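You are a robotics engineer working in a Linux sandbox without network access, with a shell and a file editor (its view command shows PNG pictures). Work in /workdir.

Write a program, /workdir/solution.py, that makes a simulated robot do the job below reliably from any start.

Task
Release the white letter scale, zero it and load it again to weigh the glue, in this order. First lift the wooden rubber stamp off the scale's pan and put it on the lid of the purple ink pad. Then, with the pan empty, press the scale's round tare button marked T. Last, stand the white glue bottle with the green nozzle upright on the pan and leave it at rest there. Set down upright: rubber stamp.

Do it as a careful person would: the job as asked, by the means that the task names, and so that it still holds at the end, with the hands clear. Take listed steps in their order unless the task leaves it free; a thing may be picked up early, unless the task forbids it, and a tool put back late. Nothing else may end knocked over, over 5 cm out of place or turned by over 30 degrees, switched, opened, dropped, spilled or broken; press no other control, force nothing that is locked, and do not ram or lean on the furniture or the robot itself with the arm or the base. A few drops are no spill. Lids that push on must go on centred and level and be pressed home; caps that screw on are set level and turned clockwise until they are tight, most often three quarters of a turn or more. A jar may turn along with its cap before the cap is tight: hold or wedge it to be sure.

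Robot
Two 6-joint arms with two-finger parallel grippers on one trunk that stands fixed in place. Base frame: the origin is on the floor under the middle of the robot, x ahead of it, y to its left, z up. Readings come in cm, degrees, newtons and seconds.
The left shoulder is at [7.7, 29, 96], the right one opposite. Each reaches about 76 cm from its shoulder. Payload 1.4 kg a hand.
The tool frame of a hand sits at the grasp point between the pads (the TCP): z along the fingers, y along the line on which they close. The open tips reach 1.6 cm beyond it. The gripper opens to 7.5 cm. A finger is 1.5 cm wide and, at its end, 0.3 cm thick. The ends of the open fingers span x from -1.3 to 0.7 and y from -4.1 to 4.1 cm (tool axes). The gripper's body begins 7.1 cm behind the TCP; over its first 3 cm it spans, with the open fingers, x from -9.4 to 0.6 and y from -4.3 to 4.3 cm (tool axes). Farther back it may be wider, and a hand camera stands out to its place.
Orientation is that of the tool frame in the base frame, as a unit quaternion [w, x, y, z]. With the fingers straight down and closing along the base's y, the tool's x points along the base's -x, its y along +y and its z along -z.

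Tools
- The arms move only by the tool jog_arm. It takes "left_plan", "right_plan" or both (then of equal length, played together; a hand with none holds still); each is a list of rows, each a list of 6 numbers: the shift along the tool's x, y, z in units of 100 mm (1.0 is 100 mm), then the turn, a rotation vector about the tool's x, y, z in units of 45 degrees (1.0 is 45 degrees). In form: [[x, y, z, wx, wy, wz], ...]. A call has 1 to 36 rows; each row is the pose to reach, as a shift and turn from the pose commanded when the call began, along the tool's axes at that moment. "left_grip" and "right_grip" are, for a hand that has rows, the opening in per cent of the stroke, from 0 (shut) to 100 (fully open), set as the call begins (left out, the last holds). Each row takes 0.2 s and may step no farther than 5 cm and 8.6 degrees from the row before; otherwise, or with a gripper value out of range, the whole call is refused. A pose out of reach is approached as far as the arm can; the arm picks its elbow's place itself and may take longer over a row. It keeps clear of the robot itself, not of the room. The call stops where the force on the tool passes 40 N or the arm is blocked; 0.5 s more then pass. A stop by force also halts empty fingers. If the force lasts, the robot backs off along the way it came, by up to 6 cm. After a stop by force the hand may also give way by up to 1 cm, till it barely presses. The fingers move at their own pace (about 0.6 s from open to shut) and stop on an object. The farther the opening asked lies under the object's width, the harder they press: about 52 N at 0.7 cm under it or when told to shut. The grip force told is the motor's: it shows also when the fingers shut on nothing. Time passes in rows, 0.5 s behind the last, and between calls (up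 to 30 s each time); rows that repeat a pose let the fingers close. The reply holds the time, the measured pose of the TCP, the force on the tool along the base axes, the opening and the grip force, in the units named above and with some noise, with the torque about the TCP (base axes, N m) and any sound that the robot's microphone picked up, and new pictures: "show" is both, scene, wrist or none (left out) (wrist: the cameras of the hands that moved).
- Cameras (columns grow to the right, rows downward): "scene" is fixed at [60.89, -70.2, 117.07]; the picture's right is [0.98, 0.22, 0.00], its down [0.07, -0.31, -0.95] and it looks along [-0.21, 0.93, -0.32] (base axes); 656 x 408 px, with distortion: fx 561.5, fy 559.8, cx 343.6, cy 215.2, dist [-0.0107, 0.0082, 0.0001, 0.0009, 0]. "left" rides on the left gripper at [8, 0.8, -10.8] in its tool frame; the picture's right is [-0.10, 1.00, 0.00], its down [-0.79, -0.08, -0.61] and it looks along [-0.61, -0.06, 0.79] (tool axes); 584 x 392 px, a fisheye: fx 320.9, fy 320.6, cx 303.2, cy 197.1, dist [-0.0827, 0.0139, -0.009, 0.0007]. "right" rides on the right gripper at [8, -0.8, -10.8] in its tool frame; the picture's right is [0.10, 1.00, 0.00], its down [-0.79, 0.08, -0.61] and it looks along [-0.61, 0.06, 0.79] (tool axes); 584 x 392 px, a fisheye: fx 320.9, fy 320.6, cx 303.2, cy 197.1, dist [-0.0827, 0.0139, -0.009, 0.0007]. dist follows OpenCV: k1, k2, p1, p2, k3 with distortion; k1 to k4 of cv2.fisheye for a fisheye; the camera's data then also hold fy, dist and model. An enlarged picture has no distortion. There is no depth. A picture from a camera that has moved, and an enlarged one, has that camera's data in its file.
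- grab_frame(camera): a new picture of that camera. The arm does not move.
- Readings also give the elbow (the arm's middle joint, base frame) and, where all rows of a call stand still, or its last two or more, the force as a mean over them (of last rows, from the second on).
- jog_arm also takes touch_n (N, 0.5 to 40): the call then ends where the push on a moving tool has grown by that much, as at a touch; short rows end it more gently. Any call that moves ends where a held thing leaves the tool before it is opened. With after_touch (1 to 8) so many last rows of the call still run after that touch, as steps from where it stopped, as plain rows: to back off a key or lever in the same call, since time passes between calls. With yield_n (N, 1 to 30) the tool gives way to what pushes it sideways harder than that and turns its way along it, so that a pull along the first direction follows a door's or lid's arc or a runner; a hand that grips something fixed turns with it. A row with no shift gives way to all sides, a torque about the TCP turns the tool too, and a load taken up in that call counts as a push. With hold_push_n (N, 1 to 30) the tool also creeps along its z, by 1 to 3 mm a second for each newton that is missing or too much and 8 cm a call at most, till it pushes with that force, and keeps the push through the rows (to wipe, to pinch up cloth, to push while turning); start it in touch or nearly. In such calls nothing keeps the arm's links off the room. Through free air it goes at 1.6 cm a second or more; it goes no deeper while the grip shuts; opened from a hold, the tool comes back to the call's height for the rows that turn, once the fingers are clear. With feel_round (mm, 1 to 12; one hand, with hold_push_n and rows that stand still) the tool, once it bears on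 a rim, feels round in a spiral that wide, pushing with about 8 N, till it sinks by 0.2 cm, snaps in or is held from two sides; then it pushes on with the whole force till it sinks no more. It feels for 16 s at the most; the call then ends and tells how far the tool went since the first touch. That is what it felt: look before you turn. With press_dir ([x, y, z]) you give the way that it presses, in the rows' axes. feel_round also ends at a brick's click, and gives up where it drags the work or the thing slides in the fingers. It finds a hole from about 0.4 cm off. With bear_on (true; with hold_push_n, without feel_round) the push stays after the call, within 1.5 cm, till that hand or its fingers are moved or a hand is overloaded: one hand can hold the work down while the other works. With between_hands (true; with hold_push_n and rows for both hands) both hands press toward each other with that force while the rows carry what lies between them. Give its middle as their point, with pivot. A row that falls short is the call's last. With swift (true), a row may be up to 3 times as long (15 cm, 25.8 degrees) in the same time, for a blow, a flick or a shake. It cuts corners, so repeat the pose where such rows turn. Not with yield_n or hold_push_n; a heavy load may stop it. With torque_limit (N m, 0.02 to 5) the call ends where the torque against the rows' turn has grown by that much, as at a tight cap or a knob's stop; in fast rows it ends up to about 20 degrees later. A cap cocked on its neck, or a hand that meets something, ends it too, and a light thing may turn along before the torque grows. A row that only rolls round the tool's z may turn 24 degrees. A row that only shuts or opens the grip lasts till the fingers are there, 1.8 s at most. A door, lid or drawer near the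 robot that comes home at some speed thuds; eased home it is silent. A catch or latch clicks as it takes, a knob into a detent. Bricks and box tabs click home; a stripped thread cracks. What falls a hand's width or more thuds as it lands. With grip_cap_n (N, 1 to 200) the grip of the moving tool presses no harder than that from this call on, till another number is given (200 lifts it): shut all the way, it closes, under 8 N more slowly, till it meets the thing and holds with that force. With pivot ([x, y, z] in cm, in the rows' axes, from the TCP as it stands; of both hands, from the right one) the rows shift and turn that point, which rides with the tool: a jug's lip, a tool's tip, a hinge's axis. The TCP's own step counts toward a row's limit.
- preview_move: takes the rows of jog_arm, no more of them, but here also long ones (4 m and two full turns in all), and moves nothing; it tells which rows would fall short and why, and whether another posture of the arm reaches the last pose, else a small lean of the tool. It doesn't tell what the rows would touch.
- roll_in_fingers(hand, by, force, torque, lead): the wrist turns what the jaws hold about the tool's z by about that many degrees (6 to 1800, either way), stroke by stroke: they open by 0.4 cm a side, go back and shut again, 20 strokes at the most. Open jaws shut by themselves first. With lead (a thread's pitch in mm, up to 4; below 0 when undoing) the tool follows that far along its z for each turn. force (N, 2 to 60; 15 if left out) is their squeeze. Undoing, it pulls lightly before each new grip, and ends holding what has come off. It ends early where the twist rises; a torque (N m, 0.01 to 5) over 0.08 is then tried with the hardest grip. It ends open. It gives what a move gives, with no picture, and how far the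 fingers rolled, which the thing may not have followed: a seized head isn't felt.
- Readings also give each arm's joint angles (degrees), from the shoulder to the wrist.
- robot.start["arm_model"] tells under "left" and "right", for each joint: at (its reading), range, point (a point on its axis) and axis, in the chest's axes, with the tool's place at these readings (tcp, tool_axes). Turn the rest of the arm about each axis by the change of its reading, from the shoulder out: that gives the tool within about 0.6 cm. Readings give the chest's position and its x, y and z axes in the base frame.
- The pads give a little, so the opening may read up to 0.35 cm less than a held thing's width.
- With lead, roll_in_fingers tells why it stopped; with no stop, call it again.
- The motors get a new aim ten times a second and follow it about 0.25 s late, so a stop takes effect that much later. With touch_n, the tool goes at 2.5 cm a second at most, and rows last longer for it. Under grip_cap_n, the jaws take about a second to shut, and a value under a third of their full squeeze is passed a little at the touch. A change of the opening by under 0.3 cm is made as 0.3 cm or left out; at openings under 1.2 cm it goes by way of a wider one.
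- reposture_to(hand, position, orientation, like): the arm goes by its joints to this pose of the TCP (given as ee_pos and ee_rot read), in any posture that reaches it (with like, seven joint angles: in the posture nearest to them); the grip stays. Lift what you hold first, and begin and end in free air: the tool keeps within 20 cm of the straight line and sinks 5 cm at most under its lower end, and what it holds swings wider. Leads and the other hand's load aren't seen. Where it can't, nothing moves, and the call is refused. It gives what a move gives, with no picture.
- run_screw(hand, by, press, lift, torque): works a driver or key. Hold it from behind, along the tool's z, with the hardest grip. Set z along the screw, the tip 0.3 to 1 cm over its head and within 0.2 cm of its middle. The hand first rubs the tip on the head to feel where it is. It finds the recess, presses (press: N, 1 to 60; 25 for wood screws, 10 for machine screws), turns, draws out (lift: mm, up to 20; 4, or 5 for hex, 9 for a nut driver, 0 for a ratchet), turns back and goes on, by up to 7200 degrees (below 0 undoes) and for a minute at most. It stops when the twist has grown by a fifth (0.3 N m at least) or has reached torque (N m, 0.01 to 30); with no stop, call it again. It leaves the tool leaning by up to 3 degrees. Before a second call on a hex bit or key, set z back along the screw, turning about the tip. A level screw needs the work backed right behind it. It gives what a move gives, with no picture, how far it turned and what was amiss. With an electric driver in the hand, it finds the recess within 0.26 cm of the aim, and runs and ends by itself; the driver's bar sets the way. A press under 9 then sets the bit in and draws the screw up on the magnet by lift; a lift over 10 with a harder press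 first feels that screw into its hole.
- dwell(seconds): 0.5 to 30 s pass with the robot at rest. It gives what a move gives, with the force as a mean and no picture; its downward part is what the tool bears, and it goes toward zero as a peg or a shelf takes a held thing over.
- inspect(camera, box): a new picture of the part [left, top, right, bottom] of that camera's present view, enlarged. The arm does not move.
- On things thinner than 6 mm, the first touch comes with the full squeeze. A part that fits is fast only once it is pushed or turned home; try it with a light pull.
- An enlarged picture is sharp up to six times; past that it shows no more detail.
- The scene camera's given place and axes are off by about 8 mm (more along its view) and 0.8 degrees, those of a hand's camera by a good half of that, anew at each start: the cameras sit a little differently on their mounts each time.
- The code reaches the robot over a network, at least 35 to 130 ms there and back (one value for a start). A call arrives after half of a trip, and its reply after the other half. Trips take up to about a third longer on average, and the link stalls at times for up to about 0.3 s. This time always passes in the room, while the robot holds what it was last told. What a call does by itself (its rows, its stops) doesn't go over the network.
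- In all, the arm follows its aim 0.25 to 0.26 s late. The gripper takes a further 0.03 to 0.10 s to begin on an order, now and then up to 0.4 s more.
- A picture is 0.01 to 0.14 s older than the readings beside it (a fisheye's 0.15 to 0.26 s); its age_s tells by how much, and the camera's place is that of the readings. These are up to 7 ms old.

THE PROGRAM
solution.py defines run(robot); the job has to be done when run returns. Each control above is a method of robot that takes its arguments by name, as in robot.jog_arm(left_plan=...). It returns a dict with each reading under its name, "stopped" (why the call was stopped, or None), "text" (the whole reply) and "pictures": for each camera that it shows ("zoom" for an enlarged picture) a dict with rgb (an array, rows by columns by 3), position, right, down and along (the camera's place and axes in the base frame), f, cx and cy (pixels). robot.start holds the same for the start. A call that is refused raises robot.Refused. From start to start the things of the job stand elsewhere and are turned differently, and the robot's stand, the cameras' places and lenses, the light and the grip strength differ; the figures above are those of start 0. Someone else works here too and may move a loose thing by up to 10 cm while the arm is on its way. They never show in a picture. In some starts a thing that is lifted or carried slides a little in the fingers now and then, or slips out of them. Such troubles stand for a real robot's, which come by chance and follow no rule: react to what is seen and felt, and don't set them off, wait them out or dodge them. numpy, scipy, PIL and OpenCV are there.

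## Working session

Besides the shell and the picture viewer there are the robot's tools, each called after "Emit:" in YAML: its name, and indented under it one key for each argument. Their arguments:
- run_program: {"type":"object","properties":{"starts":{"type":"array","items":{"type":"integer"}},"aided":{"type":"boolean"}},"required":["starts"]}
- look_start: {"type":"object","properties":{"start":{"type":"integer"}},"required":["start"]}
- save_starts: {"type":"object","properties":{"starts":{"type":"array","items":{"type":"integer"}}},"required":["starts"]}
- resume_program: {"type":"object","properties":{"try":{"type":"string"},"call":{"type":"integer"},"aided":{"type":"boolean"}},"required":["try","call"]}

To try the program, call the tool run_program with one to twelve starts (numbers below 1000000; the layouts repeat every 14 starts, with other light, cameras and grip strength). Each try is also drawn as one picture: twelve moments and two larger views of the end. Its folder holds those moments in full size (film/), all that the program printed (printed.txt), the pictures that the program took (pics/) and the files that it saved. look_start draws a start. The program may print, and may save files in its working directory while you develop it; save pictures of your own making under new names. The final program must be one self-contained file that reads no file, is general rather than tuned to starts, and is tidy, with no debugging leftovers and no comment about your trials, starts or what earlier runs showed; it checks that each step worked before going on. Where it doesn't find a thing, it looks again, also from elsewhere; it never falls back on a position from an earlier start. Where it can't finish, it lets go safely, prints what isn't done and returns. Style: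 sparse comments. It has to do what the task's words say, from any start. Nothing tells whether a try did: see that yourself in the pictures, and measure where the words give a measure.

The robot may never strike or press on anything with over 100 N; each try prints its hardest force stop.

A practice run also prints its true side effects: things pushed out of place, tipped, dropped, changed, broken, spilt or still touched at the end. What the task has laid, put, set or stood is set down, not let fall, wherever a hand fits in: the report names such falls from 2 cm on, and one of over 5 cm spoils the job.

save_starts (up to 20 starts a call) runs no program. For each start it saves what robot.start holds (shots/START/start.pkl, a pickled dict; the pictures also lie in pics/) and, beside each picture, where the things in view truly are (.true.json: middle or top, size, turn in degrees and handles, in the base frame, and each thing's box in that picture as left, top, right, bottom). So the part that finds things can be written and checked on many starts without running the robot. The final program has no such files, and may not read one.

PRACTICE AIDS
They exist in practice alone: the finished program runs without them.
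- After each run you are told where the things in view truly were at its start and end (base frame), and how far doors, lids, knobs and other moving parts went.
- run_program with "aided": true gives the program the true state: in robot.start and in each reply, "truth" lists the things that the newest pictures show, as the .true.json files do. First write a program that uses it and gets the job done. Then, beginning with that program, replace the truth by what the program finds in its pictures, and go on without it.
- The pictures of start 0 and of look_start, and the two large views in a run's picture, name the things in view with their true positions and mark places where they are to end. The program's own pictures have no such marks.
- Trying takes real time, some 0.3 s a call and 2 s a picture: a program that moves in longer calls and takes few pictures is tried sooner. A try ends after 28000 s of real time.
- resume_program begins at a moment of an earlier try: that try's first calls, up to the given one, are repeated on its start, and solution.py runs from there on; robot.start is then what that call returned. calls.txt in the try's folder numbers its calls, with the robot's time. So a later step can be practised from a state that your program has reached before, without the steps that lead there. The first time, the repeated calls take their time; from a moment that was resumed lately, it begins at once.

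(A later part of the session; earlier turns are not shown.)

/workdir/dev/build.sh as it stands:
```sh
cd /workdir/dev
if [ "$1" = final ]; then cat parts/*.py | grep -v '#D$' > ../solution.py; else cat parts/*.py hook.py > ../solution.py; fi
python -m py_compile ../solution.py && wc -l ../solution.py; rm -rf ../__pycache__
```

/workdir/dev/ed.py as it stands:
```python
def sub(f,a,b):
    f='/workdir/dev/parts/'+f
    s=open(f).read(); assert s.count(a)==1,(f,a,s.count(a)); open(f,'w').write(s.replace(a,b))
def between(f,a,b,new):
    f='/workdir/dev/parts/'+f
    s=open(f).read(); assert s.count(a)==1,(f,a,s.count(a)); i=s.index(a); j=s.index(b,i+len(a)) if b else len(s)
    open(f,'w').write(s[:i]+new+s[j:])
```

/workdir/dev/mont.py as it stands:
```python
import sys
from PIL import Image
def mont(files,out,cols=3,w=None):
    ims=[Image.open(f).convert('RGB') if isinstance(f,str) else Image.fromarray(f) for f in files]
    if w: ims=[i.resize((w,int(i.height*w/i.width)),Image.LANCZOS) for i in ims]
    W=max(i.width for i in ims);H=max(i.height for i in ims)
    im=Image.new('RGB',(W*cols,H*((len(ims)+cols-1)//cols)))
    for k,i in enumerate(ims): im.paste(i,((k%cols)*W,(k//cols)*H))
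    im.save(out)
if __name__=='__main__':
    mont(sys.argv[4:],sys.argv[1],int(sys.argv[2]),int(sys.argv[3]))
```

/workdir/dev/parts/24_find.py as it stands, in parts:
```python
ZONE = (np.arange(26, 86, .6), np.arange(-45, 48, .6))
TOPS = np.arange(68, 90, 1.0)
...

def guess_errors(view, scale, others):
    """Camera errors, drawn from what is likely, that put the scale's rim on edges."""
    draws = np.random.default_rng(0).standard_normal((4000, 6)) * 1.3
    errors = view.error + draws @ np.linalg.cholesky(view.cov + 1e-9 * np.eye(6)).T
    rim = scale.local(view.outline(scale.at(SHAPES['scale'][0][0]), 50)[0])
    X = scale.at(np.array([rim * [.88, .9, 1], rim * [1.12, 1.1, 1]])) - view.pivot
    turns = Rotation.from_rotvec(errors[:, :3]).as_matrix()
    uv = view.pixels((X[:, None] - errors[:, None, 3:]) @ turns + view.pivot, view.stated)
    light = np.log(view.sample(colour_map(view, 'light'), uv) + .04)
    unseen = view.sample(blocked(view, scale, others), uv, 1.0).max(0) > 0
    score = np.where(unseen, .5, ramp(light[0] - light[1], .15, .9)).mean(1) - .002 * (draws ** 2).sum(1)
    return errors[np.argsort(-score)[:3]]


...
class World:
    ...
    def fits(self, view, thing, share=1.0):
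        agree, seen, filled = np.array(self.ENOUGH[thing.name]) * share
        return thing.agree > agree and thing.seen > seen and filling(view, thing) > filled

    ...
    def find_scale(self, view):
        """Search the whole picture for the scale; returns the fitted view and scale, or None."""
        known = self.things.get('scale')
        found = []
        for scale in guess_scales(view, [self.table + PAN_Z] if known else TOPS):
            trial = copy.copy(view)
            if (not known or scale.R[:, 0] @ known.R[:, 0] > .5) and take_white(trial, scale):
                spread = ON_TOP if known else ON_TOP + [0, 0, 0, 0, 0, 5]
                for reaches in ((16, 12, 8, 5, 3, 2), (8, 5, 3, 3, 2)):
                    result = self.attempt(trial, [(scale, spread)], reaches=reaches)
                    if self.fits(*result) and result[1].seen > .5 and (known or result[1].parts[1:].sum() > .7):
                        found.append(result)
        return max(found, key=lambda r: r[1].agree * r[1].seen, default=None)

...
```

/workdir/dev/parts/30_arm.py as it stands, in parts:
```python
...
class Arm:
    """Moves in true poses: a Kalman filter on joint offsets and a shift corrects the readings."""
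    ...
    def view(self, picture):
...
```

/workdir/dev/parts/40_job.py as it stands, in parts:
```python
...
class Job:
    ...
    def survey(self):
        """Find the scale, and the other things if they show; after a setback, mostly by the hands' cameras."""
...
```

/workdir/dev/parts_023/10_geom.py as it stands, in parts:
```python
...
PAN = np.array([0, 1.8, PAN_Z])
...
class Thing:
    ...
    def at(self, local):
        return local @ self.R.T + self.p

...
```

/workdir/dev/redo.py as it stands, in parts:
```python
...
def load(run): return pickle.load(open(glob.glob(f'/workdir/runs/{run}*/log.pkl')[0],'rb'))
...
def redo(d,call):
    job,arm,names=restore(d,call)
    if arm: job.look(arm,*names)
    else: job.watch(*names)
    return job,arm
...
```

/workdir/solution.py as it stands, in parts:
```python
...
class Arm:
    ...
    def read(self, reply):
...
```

Emit:
run_program:
  starts: [351,335,392]
  aided: true

```text
start 351: the program ran to its end; ended at 169 s after 180 calls; force stops 0; side effects: none; picture: runs/031_start351/film.png
truly, at the start (base frame, cm): rubber stamp middle [53.5, 12.3, 79.2], turned 50.0 degrees; ink pad middle [57.4, 22.5, 76.6], turned -36.0 degrees; letter scale tare button middle [49.4, -7.8, 77.9], slid to -0.0 (shut 0.0, open 0.2); glue bottle middle [72.1, -0.3, 84.2], turned 105.0 degrees; letter scale pan top [52.9, 3.4, 77.8], turned -45.0 degrees; ink pad lid middle [57.5, 22.6, 77.4], turned to -0.0 degrees (shut 0.0, open 125.0); letter scale middle [51.6, 2.1, 76.9], turned -45.0 degrees; left table drawer middle [29.4, 32.3, 66.4], slid to 0.0 (shut 0.0, open 31.0); long thin paper wedge middle [62.0, 36.5, 76.0], its own corners [[57.3, 35.1, 76.0], [57.9, 33.8, 76.0], [66.7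, 38.5, 76.0], [66.3, 38.8, 76.0]], 100% lying open; long wide paper wedge middle [62.5, 37.9, 76.0], its own corners [[57.1, 37.1, 76.1], [57.2, 35.2, 76.0], [67.7, 39.7, 76.1], [57.1, 37.1, 76.1]], 100% lying open; paper strip middle [63.4, 40.0, 76.0], its own corners [[61.4, 38.0, 76.0], [61.4, 38.0, 76.0], [65.1, 41.6, 76.0], [63.4, 40.9, 76.0]], 100% lying open; paper strip middle [61.5, 42.6, 76.0], its own corners [[58.9, 42.4, 76.0], [63.7, 41.4, 76.0], [64.1, 43.1, 76.0], [59.2, 43.6, 76.0]], 100% lying open; letter middle [36.0, 57.3, 76.0], its own corners [[25.3, 52.6, 76.0], [33.3, 45.9, 76.0], [46.8, 62.0, 76.0], [38.8, 68.7, 76.0]], 100% lying open; short paper wedge middle [66.2, 43.0, 76.0], its own corners [[64.0, 42.6, 76.0], [63.9, 41.0, 76.1], [68.5, 44.1, 76.1], [64.0, 42.6, 76.0]], 100% lying open; chrysanthemum spray middle [55.9, 45.4, 78.2], turned -45.0 degrees
truly, at the end (base frame, cm): rubber stamp middle [58.0, 22.4, 78.9], turned 49.0 degrees; ink pad middle [57.4, 22.5, 76.6], turned -36.0 degrees; letter scale tare button middle [49.4, -7.8, 77.9], slid to -0.0 (shut 0.0, open 0.2); glue bottle middle [53.7, 3.6, 86.0], turned 101.0 degrees; letter scale pan top [52.9, 3.4, 77.8], turned -45.0 degrees; left table drawer middle [29.4, 32.3, 66.4], slid to 0.0 (shut 0.0, open 31.0); letter middle [36.0, 57.3, 76.0], its own corners [[25.3, 52.6, 76.0], [33.3, 45.9, 76.0], [46.8, 62.0, 76.0], [38.8, 68.7, 76.0]], 100% lying open; ink pad lid middle [57.5, 22.6, 77.4], turned to -0.0 degrees (shut 0.0, open 125.0); glue nozzle middle [53.7, 3.6, 95.3], turned to 0.0 degrees (shut 0.0, open 180.0); long wide paper wedge middle [62.5, 37.9, 76.0], its own corners [[57.1, 37.1, 76.1], [57.2, 35.2, 76.0], [67.7, 39.7, 76.1], [57.1, 37.1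, 76.1]], 100% lying open; long thin paper wedge middle [62.0, 36.5, 76.0], its own corners [[57.3, 35.1, 76.0], [57.9, 33.8, 76.0], [66.7, 38.5, 76.0], [66.3, 38.8, 76.0]], 100% lying open; paper strip middle [61.5, 42.6, 76.0], its own corners [[58.9, 42.4, 76.0], [63.7, 41.4, 76.0], [64.1, 43.1, 76.0], [59.2, 43.6, 76.0]], 100% lying open; paper scrap middle [62.7, 40.4, 76.0], its own corners [[61.9, 40.2, 76.0], [62.0, 39.0, 76.0], [63.4, 41.2, 76.0], [63.4, 41.3, 76.0]], 100% lying open; chrysanthemum spray middle [55.9, 45.4, 78.2], turned -45.0 degrees; paper strip middle [63.4, 40.0, 76.0], its own corners [[61.4, 38.0, 76.0], [61.4, 38.0, 76.0], [65.1, 41.6, 76.0], [63.4, 40.9, 76.0]], 100% lying open; paper scrap middle [64.2, 39.1, 76.0], its own corners [[63.5, 39.0, 76.0], [63.5, 39.0, 76.0], [64.8, 39.0, 76.0], [63.9, 39.7, 76.0]], 100% lying open
truly, parts that move: letter scale tare button slides from 0 (shut) to 2 (open) mm: -0 at the start, -0 to 2 on the way, -0 at the end; ink pad lid turns from 0 (shut) to 125 (open) degrees: -0 at the start, -0 to -0 on the way, -0 at the end; left table drawer slides from 0 (shut) to 310 (open) mm: 0 at the start, 0 to 0 on the way, 0 at the end; glue nozzle turns from 0 (shut) to 180 (open) degrees: 0 at the start, 0 to 0 on the way, 0 at the end; right table drawer slides from 0 (shut) to 310 (open) mm: 0 at the start, 0 to 0 on the way, 0 at the end
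Setback: the left camera does not show the scale where it was expected.
Setback: the stamp has moved.
Done.

start 335: the program ran to its end; ended at 154 s after 169 calls; force stops 0; side effects: none; picture: runs/031_start335/film.png
truly, at the start (base frame, cm): rubber stamp middle [60.0, 6.8, 79.2], turned -19.0 degrees; ink pad middle [62.9, 17.9, 76.6], turned -77.0 degrees; letter scale tare button middle [49.4, -7.8, 77.9], slid to -0.0 (shut 0.0, open 0.2); glue bottle middle [71.9, 5.2, 84.2], turned -55.0 degrees; letter scale pan top [52.9, 3.4, 77.8], turned -45.0 degrees; letter scale middle [51.6, 2.1, 76.9], turned -45.0 degrees; left table drawer middle [29.5, 32.3, 66.4], slid to 0.0 (shut 0.0, open 31.0)
truly, at the end (base frame, cm): rubber stamp middle [63.1, 18.1, 78.9], turned -27.0 degrees; ink pad middle [63.0, 18.1, 76.6], turned -77.0 degrees; letter scale tare button middle [49.4, -7.8, 77.9], slid to -0.0 (shut 0.0, open 0.2); glue bottle middle [53.4, 2.9, 86.0], turned -48.0 degrees; letter scale pan top [52.9, 3.4, 77.8], turned -45.0 degrees; left table drawer middle [29.5, 32.3, 66.4], slid to 0.0 (shut 0.0, open 31.0); letter middle [36.1, 57.3, 76.0], its own corners [[25.3, 52.6, 76.0], [33.3, 45.9, 76.0], [46.8, 61.9, 76.0], [38.8, 68.7, 76.0]], 100% lying open; glue nozzle middle [53.4, 2.9, 95.3], turned to 0.0 degrees (shut 0.0, open 180.0); long wide paper wedge middle [62.5, 37.9, 76.0], its own corners [[57.1, 37.0, 76.1], [57.2, 35.1, 76.0], [67.8, 39.7, 76.1], [57.1, 37.0, 76.1]], 100% lying open; long thin paper wedge middle [62.1, 36.5, 76.0], its own corners [[57.3, 35.0, 76.0], [57.9, 33.8, 76.0], [66.7, 38.5, 76.0], [66.3, 38.7, 76.0]], 100% lying open; paper strip middle [61.5, 42.6, 76.0], its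 own corners [[58.9, 42.3, 76.0], [63.7, 41.4, 76.0], [64.1, 43.0, 76.0], [59.2, 43.6, 76.0]], 100% lying open; chrysanthemum spray middle [55.9, 45.4, 78.2], turned -45.0 degrees
truly, parts that move: letter scale tare button slides from 0 (shut) to 2 (open) mm: -0 at the start, -0 to 2 on the way, -0 at the end; left table drawer slides from 0 (shut) to 310 (open) mm: 0 at the start, 0 to 0 on the way, 0 at the end; ink pad lid turns from 0 (shut) to 125 (open) degrees: -0 at the start, -0 to -0 on the way, -0 at the end; glue nozzle turns from 0 (shut) to 180 (open) degrees: 0 at the start, 0 to 0 on the way, 0 at the end; right table drawer slides from 0 (shut) to 310 (open) mm: 0 at the start, 0 to 0 on the way, 0 at the end
Setback: the left camera does not show the scale where it was expected.
Done.

start 392: the program ran to its end; ended at 212 s after 225 calls; force stops 0; side effects: vase tipped; vase was pushed out of place; picture: runs/031_start392/film.png
truly, at the start (base frame, cm): rubber stamp middle [57.0, -1.3, 79.2], turned 25.0 degrees; ink pad middle [61.6, 14.1, 76.6], turned -47.0 degrees; letter scale tare button middle [45.9, -11.4, 77.9], slid to -0.0 (shut 0.0, open 0.2); glue bottle middle [68.1, -2.4, 84.2], turned 27.0 degrees; letter scale pan top [49.4, -0.1, 77.8], turned -45.0 degrees; letter scale middle [48.1, -1.4, 76.9], turned -45.0 degrees; left table drawer middle [25.9, 28.8, 66.4], slid to 0.0 (shut 0.0, open 31.0); glue nozzle middle [68.1, -2.4, 93.5], turned to 0.0 degrees (shut 0.0, open 180.0); ink pad lid middle [61.7, 14.2, 77.4], turned to -0.0 degrees (shut 0.0, open 125.0)
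truly, at the end (base frame, cm): rubber stamp middle [61.8, 14.1, 78.9], turned 46.0 degrees; ink pad middle [61.6, 14.1, 76.6], turned -47.0 degrees; letter scale tare button middle [45.9, -11.4, 77.9], slid to -0.0 (shut 0.0, open 0.2); glue bottle middle [48.6, -0.6, 86.0], turned 23.0 degrees; letter scale pan top [49.4, -0.1, 77.8], turned -45.0 degrees; letter middle [32.5, 53.8, 76.0], its own corners [[21.7, 49.1, 76.0], [29.8, 42.3, 76.0], [43.3, 58.4, 76.0], [35.2, 65.2, 76.0]], 100% lying open; left table drawer middle [25.9, 28.8, 66.4], slid to 0.0 (shut 0.0, open 31.0); glue nozzle middle [48.6, -0.6, 95.3], turned to 0.0 degrees (shut 0.0, open 180.0); long wide paper wedge middle [58.9, 34.4, 76.0], its own corners [[53.6, 33.5, 76.1], [53.7, 31.6, 76.0], [64.2, 36.2, 76.1], [53.6, 33.5, 76.1]], 100% lying open; long thin paper wedge middle [58.5, 33.0, 76.0], its own corners [[53.8, 31.5, 76.0], [54.4, 30.3, 76.0], [63.1, 35.0, 76.0], [62.7, 35.2, 76.0]], 100% lying open; chrysanthemum spray middle [52.3, 41.9, 78.2], turned -45.0 degrees; paper strip middle [58.0, 39.1, 76.0], its own corners [[55.4, 38.8, 76.0], [60.2, 37.9, 76.0], [60.6, 39.5, 76.0], [55.7, 40.1, 76.0]], 100% lying open; paper strip middle [59.9, 36.5, 76.0], its own corners [[57.8, 34.5, 76.0], [57.8, 34.5, 76.0], [61.5, 38.1, 76.0], [59.9, 37.4, 76.0]], 100% lying open; paper scrap middle [60.7, 35.6, 76.0], its own corners [[60.0, 35.4, 76.0], [60.0, 35.4, 76.0], [61.2, 35.4, 76.0], [60.4, 36.2, 76.0]], 100% lying open; chrysanthemum spray middle [55.8, 41.3, 78.0], turned -45.0 degrees; short paper wedge middle [62.7, 39.4, 76.0], its own corners [[60.5, 39.1, 76.0], [60.4, 37.4, 76.1], [65.0, 40.6, 76.1], [60.5, 39.1, 76.0]], 100% lying open
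truly, parts that move: letter scale tare button slides from 0 (shut) to 2 (open) mm: -0 at the start, -0 to 2 on the way, -0 at the end; left table drawer slides from 0 (shut) to 310 (open) mm: 0 at the start, 0 to 0 on the way, 0 at the end; glue nozzle turns from 0 (shut) to 180 (open) degrees: 0 at the start, 0 to 0 on the way, 0 at the end; ink pad lid turns from 0 (shut) to 125 (open) degrees: -0 at the start, -0 to -0 on the way, -0 at the end; right table drawer slides from 0 (shut) to 310 (open) mm: 0 at the start, 0 to 0 on the way, 0 at the end; lamp switch turns from 0 (shut) to 16 (open) degrees: 0 at the start, 0 to 0 on the way, 0 at the end; lamp arm turns from 0 (shut) to 40 (open) degrees: 0 at the start, 0 to 0 on the way, 0 at the end
Setback: the right camera does not show the scale where it was expected.
Setback: the left camera does not show the scale where it was expected.
Setback: the bottle has slipped.
Done.
```

```bash
cd /workdir
grep -v -E "rubber|held|carry|down |press|tips" runs/031_start392/notes.txt | cut -c1-150 | head -40
```

```text
[1|0] SCALE moved [48.02 -3.52 74.3 ]
[1|0] look scene ok1 bottle=[68.2 -5.6 74.3] y39 a0.76 s0.90 pad=[61.6 12.3 74.3] y133 a0.84 s0.93 stamp=[56.8 -3.6 76.1] y22 a0.89 s1.00
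[2|0] look scene ok1 bottle=[68.  -4.6 75.2] y41 a0.89 s0.88 pad=[61.5 13.2 75.2] y133 a0.94 s0.92 stamp=[56.7 -2.6 77. ] y28 a0.93 s1.00
[3|0] look scene ok1 bottle=[68.  -4.5 75.2] y41 a0.87 s0.89 pad=[61.4 13.3 75.2] y133 a0.93 s0.92 stamp=[56.7 -2.6 77. ] y25 a0.91 s1.00
[3|0] FALSIFIED [-3. -9. -5.]
[4|0] look scene ok1 stamp=[ 53.7 -11.6  72. ] y25 a0.94 s1.00
[4|0] plan stamp 1.78 right 2.40 3.68 38.00
[9|9] look right ok0 e0.0
[12|11] look right ok0 e0.0
[15|13] look right ok0 e0.0
[18|15] look right ok0 e0.0
[21|17] look right ok0 e0.0
[24|19] look right ok0 e0.0
[27|21] look right ok0 e0.0
[30|23] look right ok0 e0.0
[30|23] TROUBLE the right camera does not show the scale where it was expected
[34|28] SCALE moved [32.13 85.65 64.91]
[34|28] look right ok1 e3.4
[36|32] look scene ok0 pad=NONE
[37|32] look scene ok0 pad=NONE
[41|39] look left ok0 e0.0
[42|40] HEARD thud, thud
[44|40] look left ok0 e0.0
[47|42] look left ok0 e0.0
[50|44] look left ok0 e0.0
[53|45] look left ok0 e0.0
[56|47] look left ok0 e0.0
[59|49] look left ok0 e0.0
[62|51] look left ok0 e0.0
[62|51] TROUBLE the left camera does not show the scale where it was expected
[66|58] SCALE moved [47.47 -1.45 75.8 ]
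[66|58] look right ok1 e3.2
[68|62] look scene ok1 pad=[61.3 15.3 75.8] y133 a0.91 s0.93
[69|62] look scene ok1 bottle=[68.  -2.7 75.8] y40 a0.88 s0.88
[70|62] look scene ok1 stamp=[56.6 -1.  77.6] y26 a0.91 s1.00
[70|62] plan stamp 1.47 left 5.20 -32.31 38.00
[74|67] look left ok1 e5.4
[77|69] look left ok1 e5.3
[80|72] look left ok1 stamp=[56.4 -1.3 77.6] y25 a0.93 s1.00 e5.7
[83|75] look left ok1 stamp=[56.4 -1.4 77.6] y24 a1.00 s1.00 e5.7
```

View /workdir/runs/031_start392/film.png

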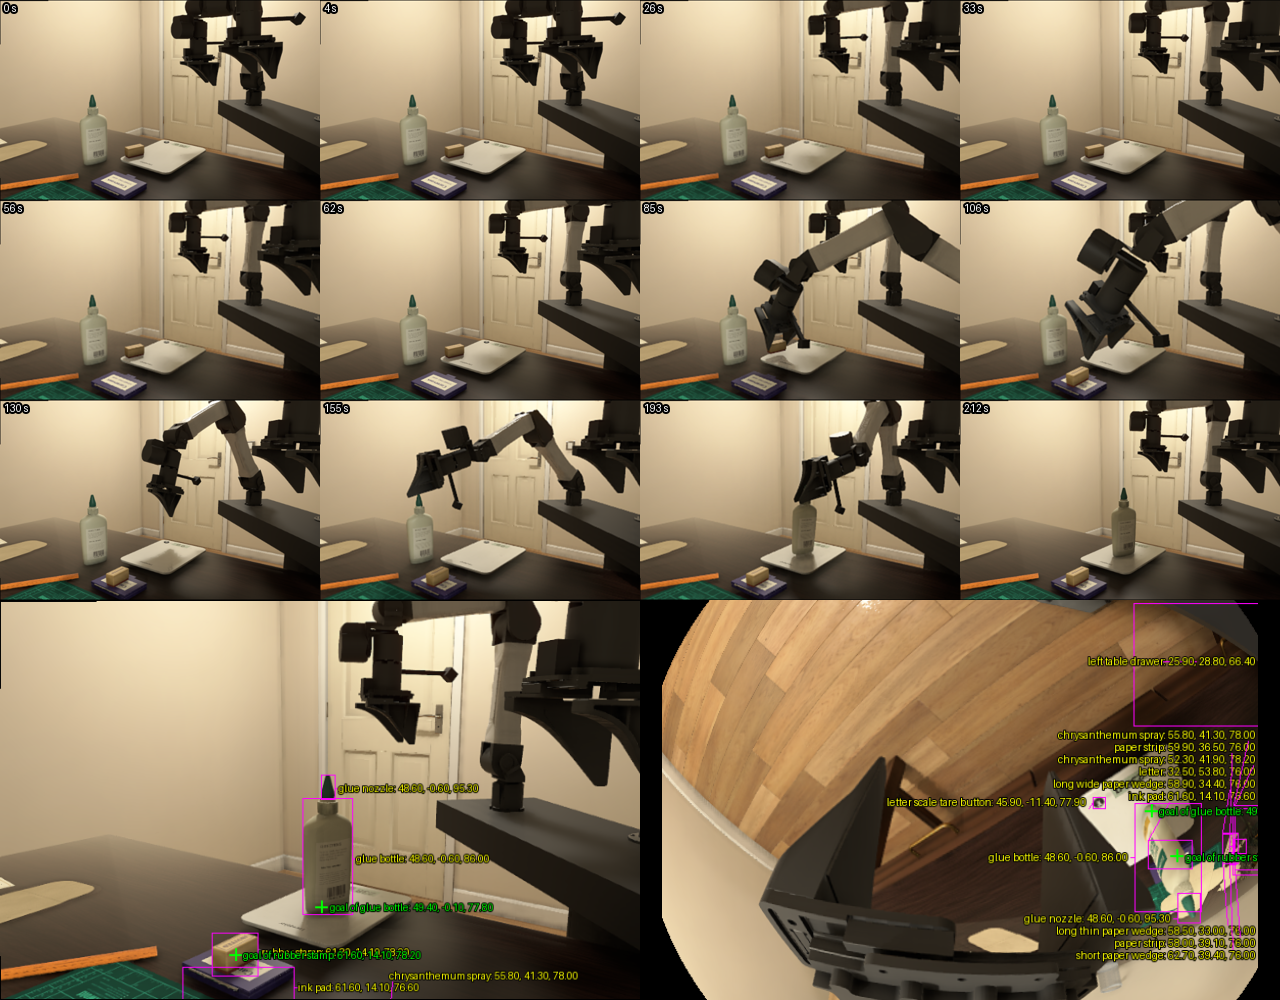

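```bash
cd /workdir/dev; python - <<'E'
from ed import sub
sub('24_find.py','''                    if self.fits(*result) and result[1].seen > .5 and (known or result[1].parts[1:].sum() > .7):
                        found.append(result)
''','''                    marked = known or result[1].parts[1:].sum() > .7
                    if self.fits(*result) and result[1].seen > .5 and marked and within_reach(*result):
                        found.append(result)
''')
sub('24_find.py','''def guess_errors(''','''def within_reach(view, scale):
    """Whether the scale lies in the working area and, for a hand's camera, near enough to be told from paper."""
    inside = all(axis[0] < x < axis[-1] for axis, x in zip((*ZONE, TOPS), scale.at(PAN)))
    return inside and not (view.arm and np.linalg.norm(scale.p - view.c) > 55)


def guess_errors(''')
E
cat > s3.py <<'E'
from redo import *
for run in ('031_start392','031_start351','031_start335','030_start5112','030_start330'):
    d=load(run)
    for call,s in sorted(d['snaps'].items()):
        if s['hand'] and not s['things']:
            print(run,call); job,arm=redo(d,call)
E
OMP_NUM_THREADS=1 python s3.py 2>&1 | grep -v tips; sh build.sh
```

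```text
031_start392 33
SCALE moved [47.52 -1.6  75.8 ]
look right ok1 e3.1
031_start392 65
SCALE moved [47.46 -1.46 75.78]
look right ok1 e3.2
031_start351 19
SCALE moved [50.05  1.83 76.95]
look right ok1 e2.9
031_start335 28
SCALE moved [52.45  1.58 76.32]
look right ok1 e2.1
030_start5112 34
SCALE moved [51.33 -5.44 75.97]
look right ok1 e1.5
030_start330 32
SCALE moved [48.26 -1.9  76.3 ]
look right ok1 e1.8
1537 ../solution.py
```

Emit:
run_program:
  starts: [392,307,226]
  aided: true

```text
start 392: the program ran to its end; ended at 191 s after 198 calls; force stops 0; side effects: none; picture: runs/032_start392/film.png
truly, at the start (base frame, cm): rubber stamp middle [57.0, -1.3, 79.2], turned 25.0 degrees; ink pad middle [61.6, 14.1, 76.6], turned -47.0 degrees; letter scale tare button middle [45.9, -11.4, 77.9], slid to -0.0 (shut 0.0, open 0.2); glue bottle middle [68.1, -2.4, 84.2], turned 27.0 degrees; letter scale pan top [49.4, -0.1, 77.8], turned -45.0 degrees; letter scale middle [48.1, -1.4, 76.9], turned -45.0 degrees; left table drawer middle [25.9, 28.8, 66.4], slid to 0.0 (shut 0.0, open 31.0); glue nozzle middle [68.1, -2.4, 93.5], turned to 0.0 degrees (shut 0.0, open 180.0); ink pad lid middle [61.7, 14.2, 77.4], turned to -0.0 degrees (shut 0.0, open 125.0)
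truly, at the end (base frame, cm): rubber stamp middle [62.0, 14.0, 78.9], turned 44.0 degrees; ink pad middle [61.6, 14.1, 76.6], turned -47.0 degrees; letter scale tare button middle [45.9, -11.4, 77.9], slid to -0.0 (shut 0.0, open 0.2); glue bottle middle [50.0, 0.2, 86.0], turned 24.0 degrees; letter scale pan top [49.4, -0.1, 77.8], turned -45.0 degrees; letter middle [32.5, 53.8, 76.0], its own corners [[21.7, 49.1, 76.0], [29.8, 42.3, 76.0], [43.3, 58.4, 76.0], [35.2, 65.2, 76.0]], 100% lying open; left table drawer middle [25.9, 28.8, 66.4], slid to 0.0 (shut 0.0, open 31.0); long wide paper wedge middle [58.9, 34.4, 76.0], its own corners [[53.6, 33.5, 76.1], [53.7, 31.6, 76.0], [64.2, 36.2, 76.1], [53.6, 33.5, 76.1]], 100% lying open; long thin paper wedge middle [58.5, 33.0, 76.0], its own corners [[53.8, 31.5, 76.0], [54.4, 30.3, 76.0], [63.1, 35.0, 76.0], [62.7, 35.2, 76.0]], 100% lying open; glue nozzle middle [50.0, 0.2, 95.3], turned to 1.7 degrees (shut 0.0, open 180.0); chrysanthemum spray middle [52.3, 41.9, 78.2], turned -45.0 degrees; paper strip middle [58.0, 39.1, 76.0], its own corners [[55.4, 38.8, 76.0], [60.2, 37.9, 76.0], [60.6, 39.5, 76.0], [55.7, 40.1, 76.0]], 100% lying open; paper strip middle [59.9, 36.5, 76.0], its own corners [[57.8, 34.5, 76.0], [57.8, 34.5, 76.0], [61.5, 38.1, 76.0], [59.9, 37.4, 76.0]], 100% lying open; paper scrap middle [60.7, 35.6, 76.0], its own corners [[60.0, 35.4, 76.0], [60.0, 35.4, 76.0], [61.2, 35.4, 76.0], [60.4, 36.2, 76.0]], 100% lying open; chrysanthemum spray middle [55.8, 41.3, 78.0], turned -45.0 degrees; short paper wedge middle [62.7, 39.4, 76.0], its own corners [[60.5, 39.1, 76.0], [60.4, 37.4, 76.1], [65.0, 40.6, 76.1], [60.5, 39.1, 76.0]], 100% lying open
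truly, parts that move: letter scale tare button slides from 0 (shut) to 2 (open) mm: -0 at the start, -0 to 2 on the way, -0 at the end; left table drawer slides from 0 (shut) to 310 (open) mm: 0 at the start, 0 to 0 on the way, 0 at the end; glue nozzle turns from 0 (shut) to 180 (open) degrees: 0 at the start, 0 to 1.7 on the way, 1.7 at the end; ink pad lid turns from 0 (shut) to 125 (open) degrees: -0 at the start, -0 to -0 on the way, -0 at the end; right table drawer slides from 0 (shut) to 310 (open) mm: 0 at the start, 0 to 0 on the way, 0 at the end
Setback: the right camera does not show the scale where it was expected.
Setback: the stamp has moved.
Setback: the bottle has slipped.
Done.

start 307: the program ran to its end; ended at 161 s after 164 calls; force stops 0; side effects: none; picture: runs/032_start307/film.png
truly, at the start (base frame, cm): rubber stamp middle [60.0, 6.8, 79.2], turned -19.0 degrees; ink pad middle [62.9, 17.9, 76.6], turned -77.0 degrees; letter scale tare button middle [49.4, -7.8, 77.9], slid to -0.0 (shut 0.0, open 0.2); glue bottle middle [71.9, 5.2, 84.2], turned -55.0 degrees; letter scale pan top [52.9, 3.4, 77.8], turned -45.0 degrees; letter scale middle [51.6, 2.1, 76.9], turned -45.0 degrees; left table drawer middle [29.4, 32.3, 66.4], slid to 0.0 (shut 0.0, open 31.0); ink pad lid middle [63.0, 18.0, 77.4], turned to -0.0 degrees (shut 0.0, open 125.0); glue nozzle middle [71.9, 5.2, 93.5], turned to 0.0 degrees (shut 0.0, open 180.0)
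truly, at the end (base frame, cm): rubber stamp middle [63.2, 18.0, 78.9], turned -12.0 degrees; ink pad middle [62.9, 17.9, 76.6], turned -77.0 degrees; letter scale tare button middle [49.4, -7.8, 77.9], slid to -0.0 (shut 0.0, open 0.2); glue bottle middle [53.7, 3.2, 86.0], turned -45.0 degrees; letter scale pan top [52.9, 3.4, 77.8], turned -45.0 degrees; left table drawer middle [29.4, 32.3, 66.4], slid to 0.0 (shut 0.0, open 31.0); letter middle [36.0, 57.3, 76.0], its own corners [[25.3, 52.6, 76.0], [33.3, 45.9, 76.0], [46.8, 62.0, 76.0], [38.8, 68.7, 76.0]], 100% lying open; glue nozzle middle [53.7, 3.2, 95.3], turned to 0.0 degrees (shut 0.0, open 180.0); long wide paper wedge middle [62.5, 37.9, 76.0], its own corners [[57.1, 37.1, 76.1], [57.2, 35.2, 76.0], [67.7, 39.7, 76.1], [57.1, 37.1, 76.1]], 100% lying open; long thin paper wedge middle [62.0, 36.5, 76.0], its own corners [[57.3, 35.1, 76.0], [57.9, 33.8, 76.0], [66.7, 38.5, 76.0], [66.3, 38.8, 76.0]], 100% lying open; paper strip middle [61.5, 42.6, 76.0], its own corners [[58.9, 42.4, 76.0], [63.7, 41.4, 76.0], [64.1, 43.1, 76.0], [59.2, 43.6, 76.0]], 100% lying open; paper scrap middle [62.7, 40.4, 76.0], its own corners [[61.9, 40.2, 76.0], [62.0, 39.0, 76.0], [63.4, 41.2, 76.0], [63.4, 41.3, 76.0]], 100% lying open; chrysanthemum spray middle [55.9, 45.4, 78.2], turned -45.0 degrees; paper strip middle [63.4, 40.0, 76.0], its own corners [[61.4, 38.0, 76.0], [61.4, 38.0, 76.0], [65.1, 41.6, 76.0], [63.4, 40.9, 76.0]], 100% lying open; letter scale middle [51.6, 2.1, 76.9], turned -45.0 degrees; ink pad lid middle [63.0, 18.0, 77.4], turned to -0.0 degrees (shut 0.0, open 125.0)
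truly, parts that move: letter scale tare button slides from 0 (shut) to 2 (open) mm: -0 at the start, -0 to 2 on the way, -0 at the end; left table drawer slides from 0 (shut) to 310 (open) mm: 0 at the start, 0 to 0 on the way, 0 at the end; ink pad lid turns from 0 (shut) to 125 (open) degrees: -0 at the start, -0 to -0 on the way, -0 at the end; glue nozzle turns from 0 (shut) to 180 (open) degrees: 0 at the start, 0 to 0 on the way, 0 at the end; right table drawer slides from 0 (shut) to 310 (open) mm: 0 at the start, 0 to 0 on the way, 0 at the end
Setback: the left camera does not show the scale where it was expected.
Done.

start 226: the program ran to its end; ended at 153 s after 176 calls; force stops 0; side effects: none; picture: runs/032_start226/film.png
truly, at the start (base frame, cm): rubber stamp middle [58.5, 1.9, 79.2], turned 134.0 degrees; ink pad middle [59.0, 16.3, 76.6], turned -61.0 degrees; letter scale tare button middle [49.4, -14.9, 77.9], slid to -0.0 (shut 0.0, open 0.2); glue bottle middle [70.7, -4.7, 84.2], turned 69.0 degrees; letter scale pan top [52.9, -3.7, 77.8], turned -45.0 degrees; letter scale middle [51.6, -4.9, 76.9], turned -45.0 degrees; left table drawer middle [29.5, 25.2, 66.4], slid to 0.0 (shut 0.0, open 31.0); ink pad lid middle [59.2, 16.4, 77.4], turned to -0.0 degrees (shut 0.0, open 125.0); glue nozzle middle [70.7, -4.7, 93.5], turned to 0.0 degrees (shut 0.0, open 180.0); long thin paper wedge middle [62.1, 29.4, 76.0], its own corners [[57.3, 28.0, 76.0], [57.9, 26.7, 76.0], [66.7, 31.4, 76.0], [66.3, 31.7, 76.0]], 100% lying open; long wide paper wedge middle [62.5, 30.8, 76.0], its own corners [[57.1, 30.0, 76.1], [57.2, 28.1, 76.0], [67.8, 32.6, 76.1], [57.1, 30.0, 76.1]], 100% lying open; letter middle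 [36.1, 50.2, 76.0], its own corners [[25.3, 45.5, 76.0], [33.3, 38.8, 76.0], [46.8, 54.9, 76.0], [38.8, 61.6, 76.0]], 100% lying open
truly, at the end (base frame, cm): rubber stamp middle [59.4, 16.4, 78.9], turned 136.0 degrees; ink pad middle [59.0, 16.3, 76.6], turned -61.0 degrees; letter scale tare button middle [49.4, -14.9, 77.9], slid to -0.0 (shut 0.0, open 0.2); glue bottle middle [53.3, -3.4, 86.0], turned 62.0 degrees; letter scale pan top [52.9, -3.7, 77.8], turned -45.0 degrees; letter middle [36.1, 50.2, 76.0], its own corners [[25.3, 45.5, 76.0], [33.3, 38.8, 76.0], [46.8, 54.9, 76.0], [38.8, 61.6, 76.0]], 100% lying open; left table drawer middle [29.5, 25.2, 66.4], slid to 0.0 (shut 0.0, open 31.0); glue nozzle middle [53.3, -3.4, 95.3], turned to 0.0 degrees (shut 0.0, open 180.0); chrysanthemum spray middle [55.9, 38.3, 78.2], turned -45.0 degrees; long wide paper wedge middle [62.5, 30.8, 76.0], its own corners [[57.1, 30.0, 76.1], [57.2, 28.1, 76.0], [67.8, 32.6, 76.1], [57.1, 30.0, 76.1]], 100% lying open; long thin paper wedge middle [62.1, 29.4, 76.0], its own corners [[57.3, 28.0, 76.0], [57.9, 26.7, 76.0], [66.7, 31.4, 76.0], [66.3, 31.7, 76.0]], 100% lying open; ink pad lid middle [59.2, 16.4, 77.4], turned to -0.0 degrees (shut 0.0, open 125.0); letter scale middle [51.6, -4.9, 76.9], turned -45.0 degrees; paper strip middle [61.5, 35.5, 76.0], its own corners [[58.9, 35.3, 76.0], [63.7, 34.3, 76.0], [64.1, 36.0, 76.0], [59.2, 36.5, 76.0]], 100% lying open; paper scrap middle [62.7, 33.3, 76.0], its own corners [[61.9, 33.1, 76.0], [62.0, 31.9, 76.0], [63.4, 34.1, 76.0], [63.4, 34.2, 76.0]], 100% lying open; paper strip middle [63.4, 32.9, 76.0], its own corners [[61.4, 30.9, 76.0], [61.4, 30.9, 76.0], [65.1, 34.5, 76.0], [63.4, 33.8, 76.0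]], 100% lying open
truly, parts that move: letter scale tare button slides from 0 (shut) to 2 (open) mm: -0 at the start, -0 to 2 on the way, -0 at the end; left table drawer slides from 0 (shut) to 310 (open) mm: 0 at the start, 0 to 0 on the way, 0 at the end; ink pad lid turns from 0 (shut) to 125 (open) degrees: -0 at the start, -0 to -0 on the way, -0 at the end; glue nozzle turns from 0 (shut) to 180 (open) degrees: 0 at the start, 0 to 0 on the way, 0 at the end; right table drawer slides from 0 (shut) to 310 (open) mm: 0 at the start, 0 to 0 on the way, 0 at the end
Setback: the left camera does not show the scale where it was expected.
Done.
```

```bash
cd /workdir; cp dev/hook_plain.py dev/hook.py; sh dev/build.sh final; grep -n -E "note\(|report\(|truth|open\(|pickle|#D|FALSIF" solution.py; awk 'length>120' solution.py | wc -l; python - <<'E'
import ast,re
src=open('solution.py').read(); t=ast.parse(src); L=src.split('\n')
names=[n.name for n in ast.walk(t) if isinstance(n,(ast.FunctionDef,ast.ClassDef))]
print('unused',[n for n in set(names) if len(re.findall(r'\b'+n+r'\b',src))<2], 'triple', '\n\n\n\n' in src)
print('blank',[i+1 for i,l in enumerate(L) if re.match('(def |class |@)',l) and not L[i-1].startswith('@') and not (L[i-1]==L[i-2]=='')])
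E
cp solution.py dev/final_candidate2.py; md5sum solution.py
```

```text
1440 ../solution.py
0
unused ['run', '__getitem__'] triple False
blank []
19547bbdf36c460e2e8cf00d7b9bc36a  solution.py
```

Emit:
run_program:
  starts: [5112]

```text
start 5112: the program ran to its end; ended at 128 s after 128 calls; force stops 0; side effects: none; picture: runs/033_start5112/film.png
truly, at the start (base frame, cm): rubber stamp middle [58.5, 1.9, 79.2], turned 134.0 degrees; ink pad middle [59.0, 16.4, 76.6], turned -61.0 degrees; letter scale tare button middle [49.4, -14.9, 77.9], slid to -0.0 (shut 0.0, open 0.2); glue bottle middle [70.7, -4.6, 84.2], turned 69.0 degrees; letter scale pan top [52.9, -3.7, 77.8], turned -45.0 degrees; letter scale middle [51.6, -4.9, 76.9], turned -45.0 degrees; left table drawer middle [29.5, 25.2, 66.4], slid to 0.0 (shut 0.0, open 31.0); ink pad lid middle [59.2, 16.4, 77.4], turned to -0.0 degrees (shut 0.0, open 125.0); long thin paper wedge middle [62.0, 29.5, 76.0], its own corners [[57.3, 28.0, 76.0], [57.9, 26.7, 76.0], [66.7, 31.5, 76.0], [66.3, 31.7, 76.0]], 100% lying open; long wide paper wedge middle [62.5, 30.9, 76.0], its own corners [[57.1, 30.0, 76.1], [57.2, 28.1, 76.0], [67.7, 32.6, 76.1], [57.1, 30.0, 76.1]], 100% lying open; glue nozzle middle [70.7, -4.6, 93.5], turned to 0.0 degrees (shut 0.0, open 180.0); letter middle [36.0, 50.2, 76.0], its own corners [[25.3, 45.5, 76.0], [33.3, 38.8, 76.0], [46.8, 54.9, 76.0], [38.8, 61.6, 76.0]], 100% lying open; paper strip middle [63.4, 32.9, 76.0], its own corners [[61.4, 30.9, 76.0], [61.4, 30.9, 76.0], [65.1, 34.6, 76.0], [63.4, 33.9, 76.0]], 100% lying open; paper strip middle [61.5, 35.5, 76.0], its own corners [[58.9, 35.3, 76.0], [63.7, 34.3, 76.0], [64.1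, 36.0, 76.0], [59.2, 36.5, 76.0]], 100% lying open
truly, at the end (base frame, cm): rubber stamp middle [59.5, 16.4, 78.9], turned 136.0 degrees; ink pad middle [59.0, 16.4, 76.6], turned -61.0 degrees; letter scale tare button middle [49.4, -14.9, 77.9], slid to -0.0 (shut 0.0, open 0.2); glue bottle middle [53.5, -3.4, 86.0], turned 62.0 degrees; letter scale pan top [52.9, -3.7, 77.8], turned -45.0 degrees; letter middle [36.0, 50.2, 76.0], its own corners [[25.3, 45.5, 76.0], [33.3, 38.8, 76.0], [46.8, 54.9, 76.0], [38.8, 61.6, 76.0]], 100% lying open; left table drawer middle [29.5, 25.2, 66.4], slid to 0.0 (shut 0.0, open 31.0); glue nozzle middle [53.5, -3.4, 95.3], turned to 0.0 degrees (shut 0.0, open 180.0); long wide paper wedge middle [62.5, 30.9, 76.0], its own corners [[57.1, 30.0, 76.1], [57.2, 28.1, 76.0], [67.7, 32.6, 76.1], [57.1, 30.0, 76.1]], 100% lying open; chrysanthemum spray middle [55.9, 38.3, 78.2], turned -45.0 degrees; long thin paper wedge middle [62.0, 29.5, 76.0], its own corners [[57.3, 28.0, 76.0], [57.9, 26.7, 76.0], [66.7, 31.5, 76.0], [66.3, 31.7, 76.0]], 100% lying open; ink pad lid middle [59.2, 16.4, 77.4], turned to -0.0 degrees (shut 0.0, open 125.0); paper strip middle [61.5, 35.5, 76.0], its own corners [[58.9, 35.3, 76.0], [63.7, 34.3, 76.0], [64.1, 36.0, 76.0], [59.2, 36.5, 76.0]], 100% lying open; paper scrap middle [62.7, 33.4, 76.0], its own corners [[61.9, 33.1, 76.0], [62.0, 31.9, 76.0], [63.4, 34.1, 76.0], [63.4, 34.2, 76.0]], 100% lying open; letter scale middle [51.6, -4.9, 76.9], turned -45.0 degrees; paper strip middle [63.4, 32.9, 76.0], its own corners [[61.4, 30.9, 76.0], [61.4, 30.9, 76.0], [65.1, 34.6, 76.0], [63.4, 33.9, 76.0]], 100% lying open
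truly, parts that move: letter scale tare button slides from 0 (shut) to 2 (open) mm: -0 at the start, -0 to 2 on the way, -0 at the end; left table drawer slides from 0 (shut) to 310 (open) mm: 0 at the start, 0 to 0 on the way, 0 at the end; ink pad lid turns from 0 (shut) to 125 (open) degrees: -0 at the start, -0 to -0 on the way, -0 at the end; glue nozzle turns from 0 (shut) to 180 (open) degrees: 0 at the start, 0 to 0 on the way, 0 at the end; right table drawer slides from 0 (shut) to 310 (open) mm: 0 at the start, 0 to 0 on the way, 0 at the end
Done.
```

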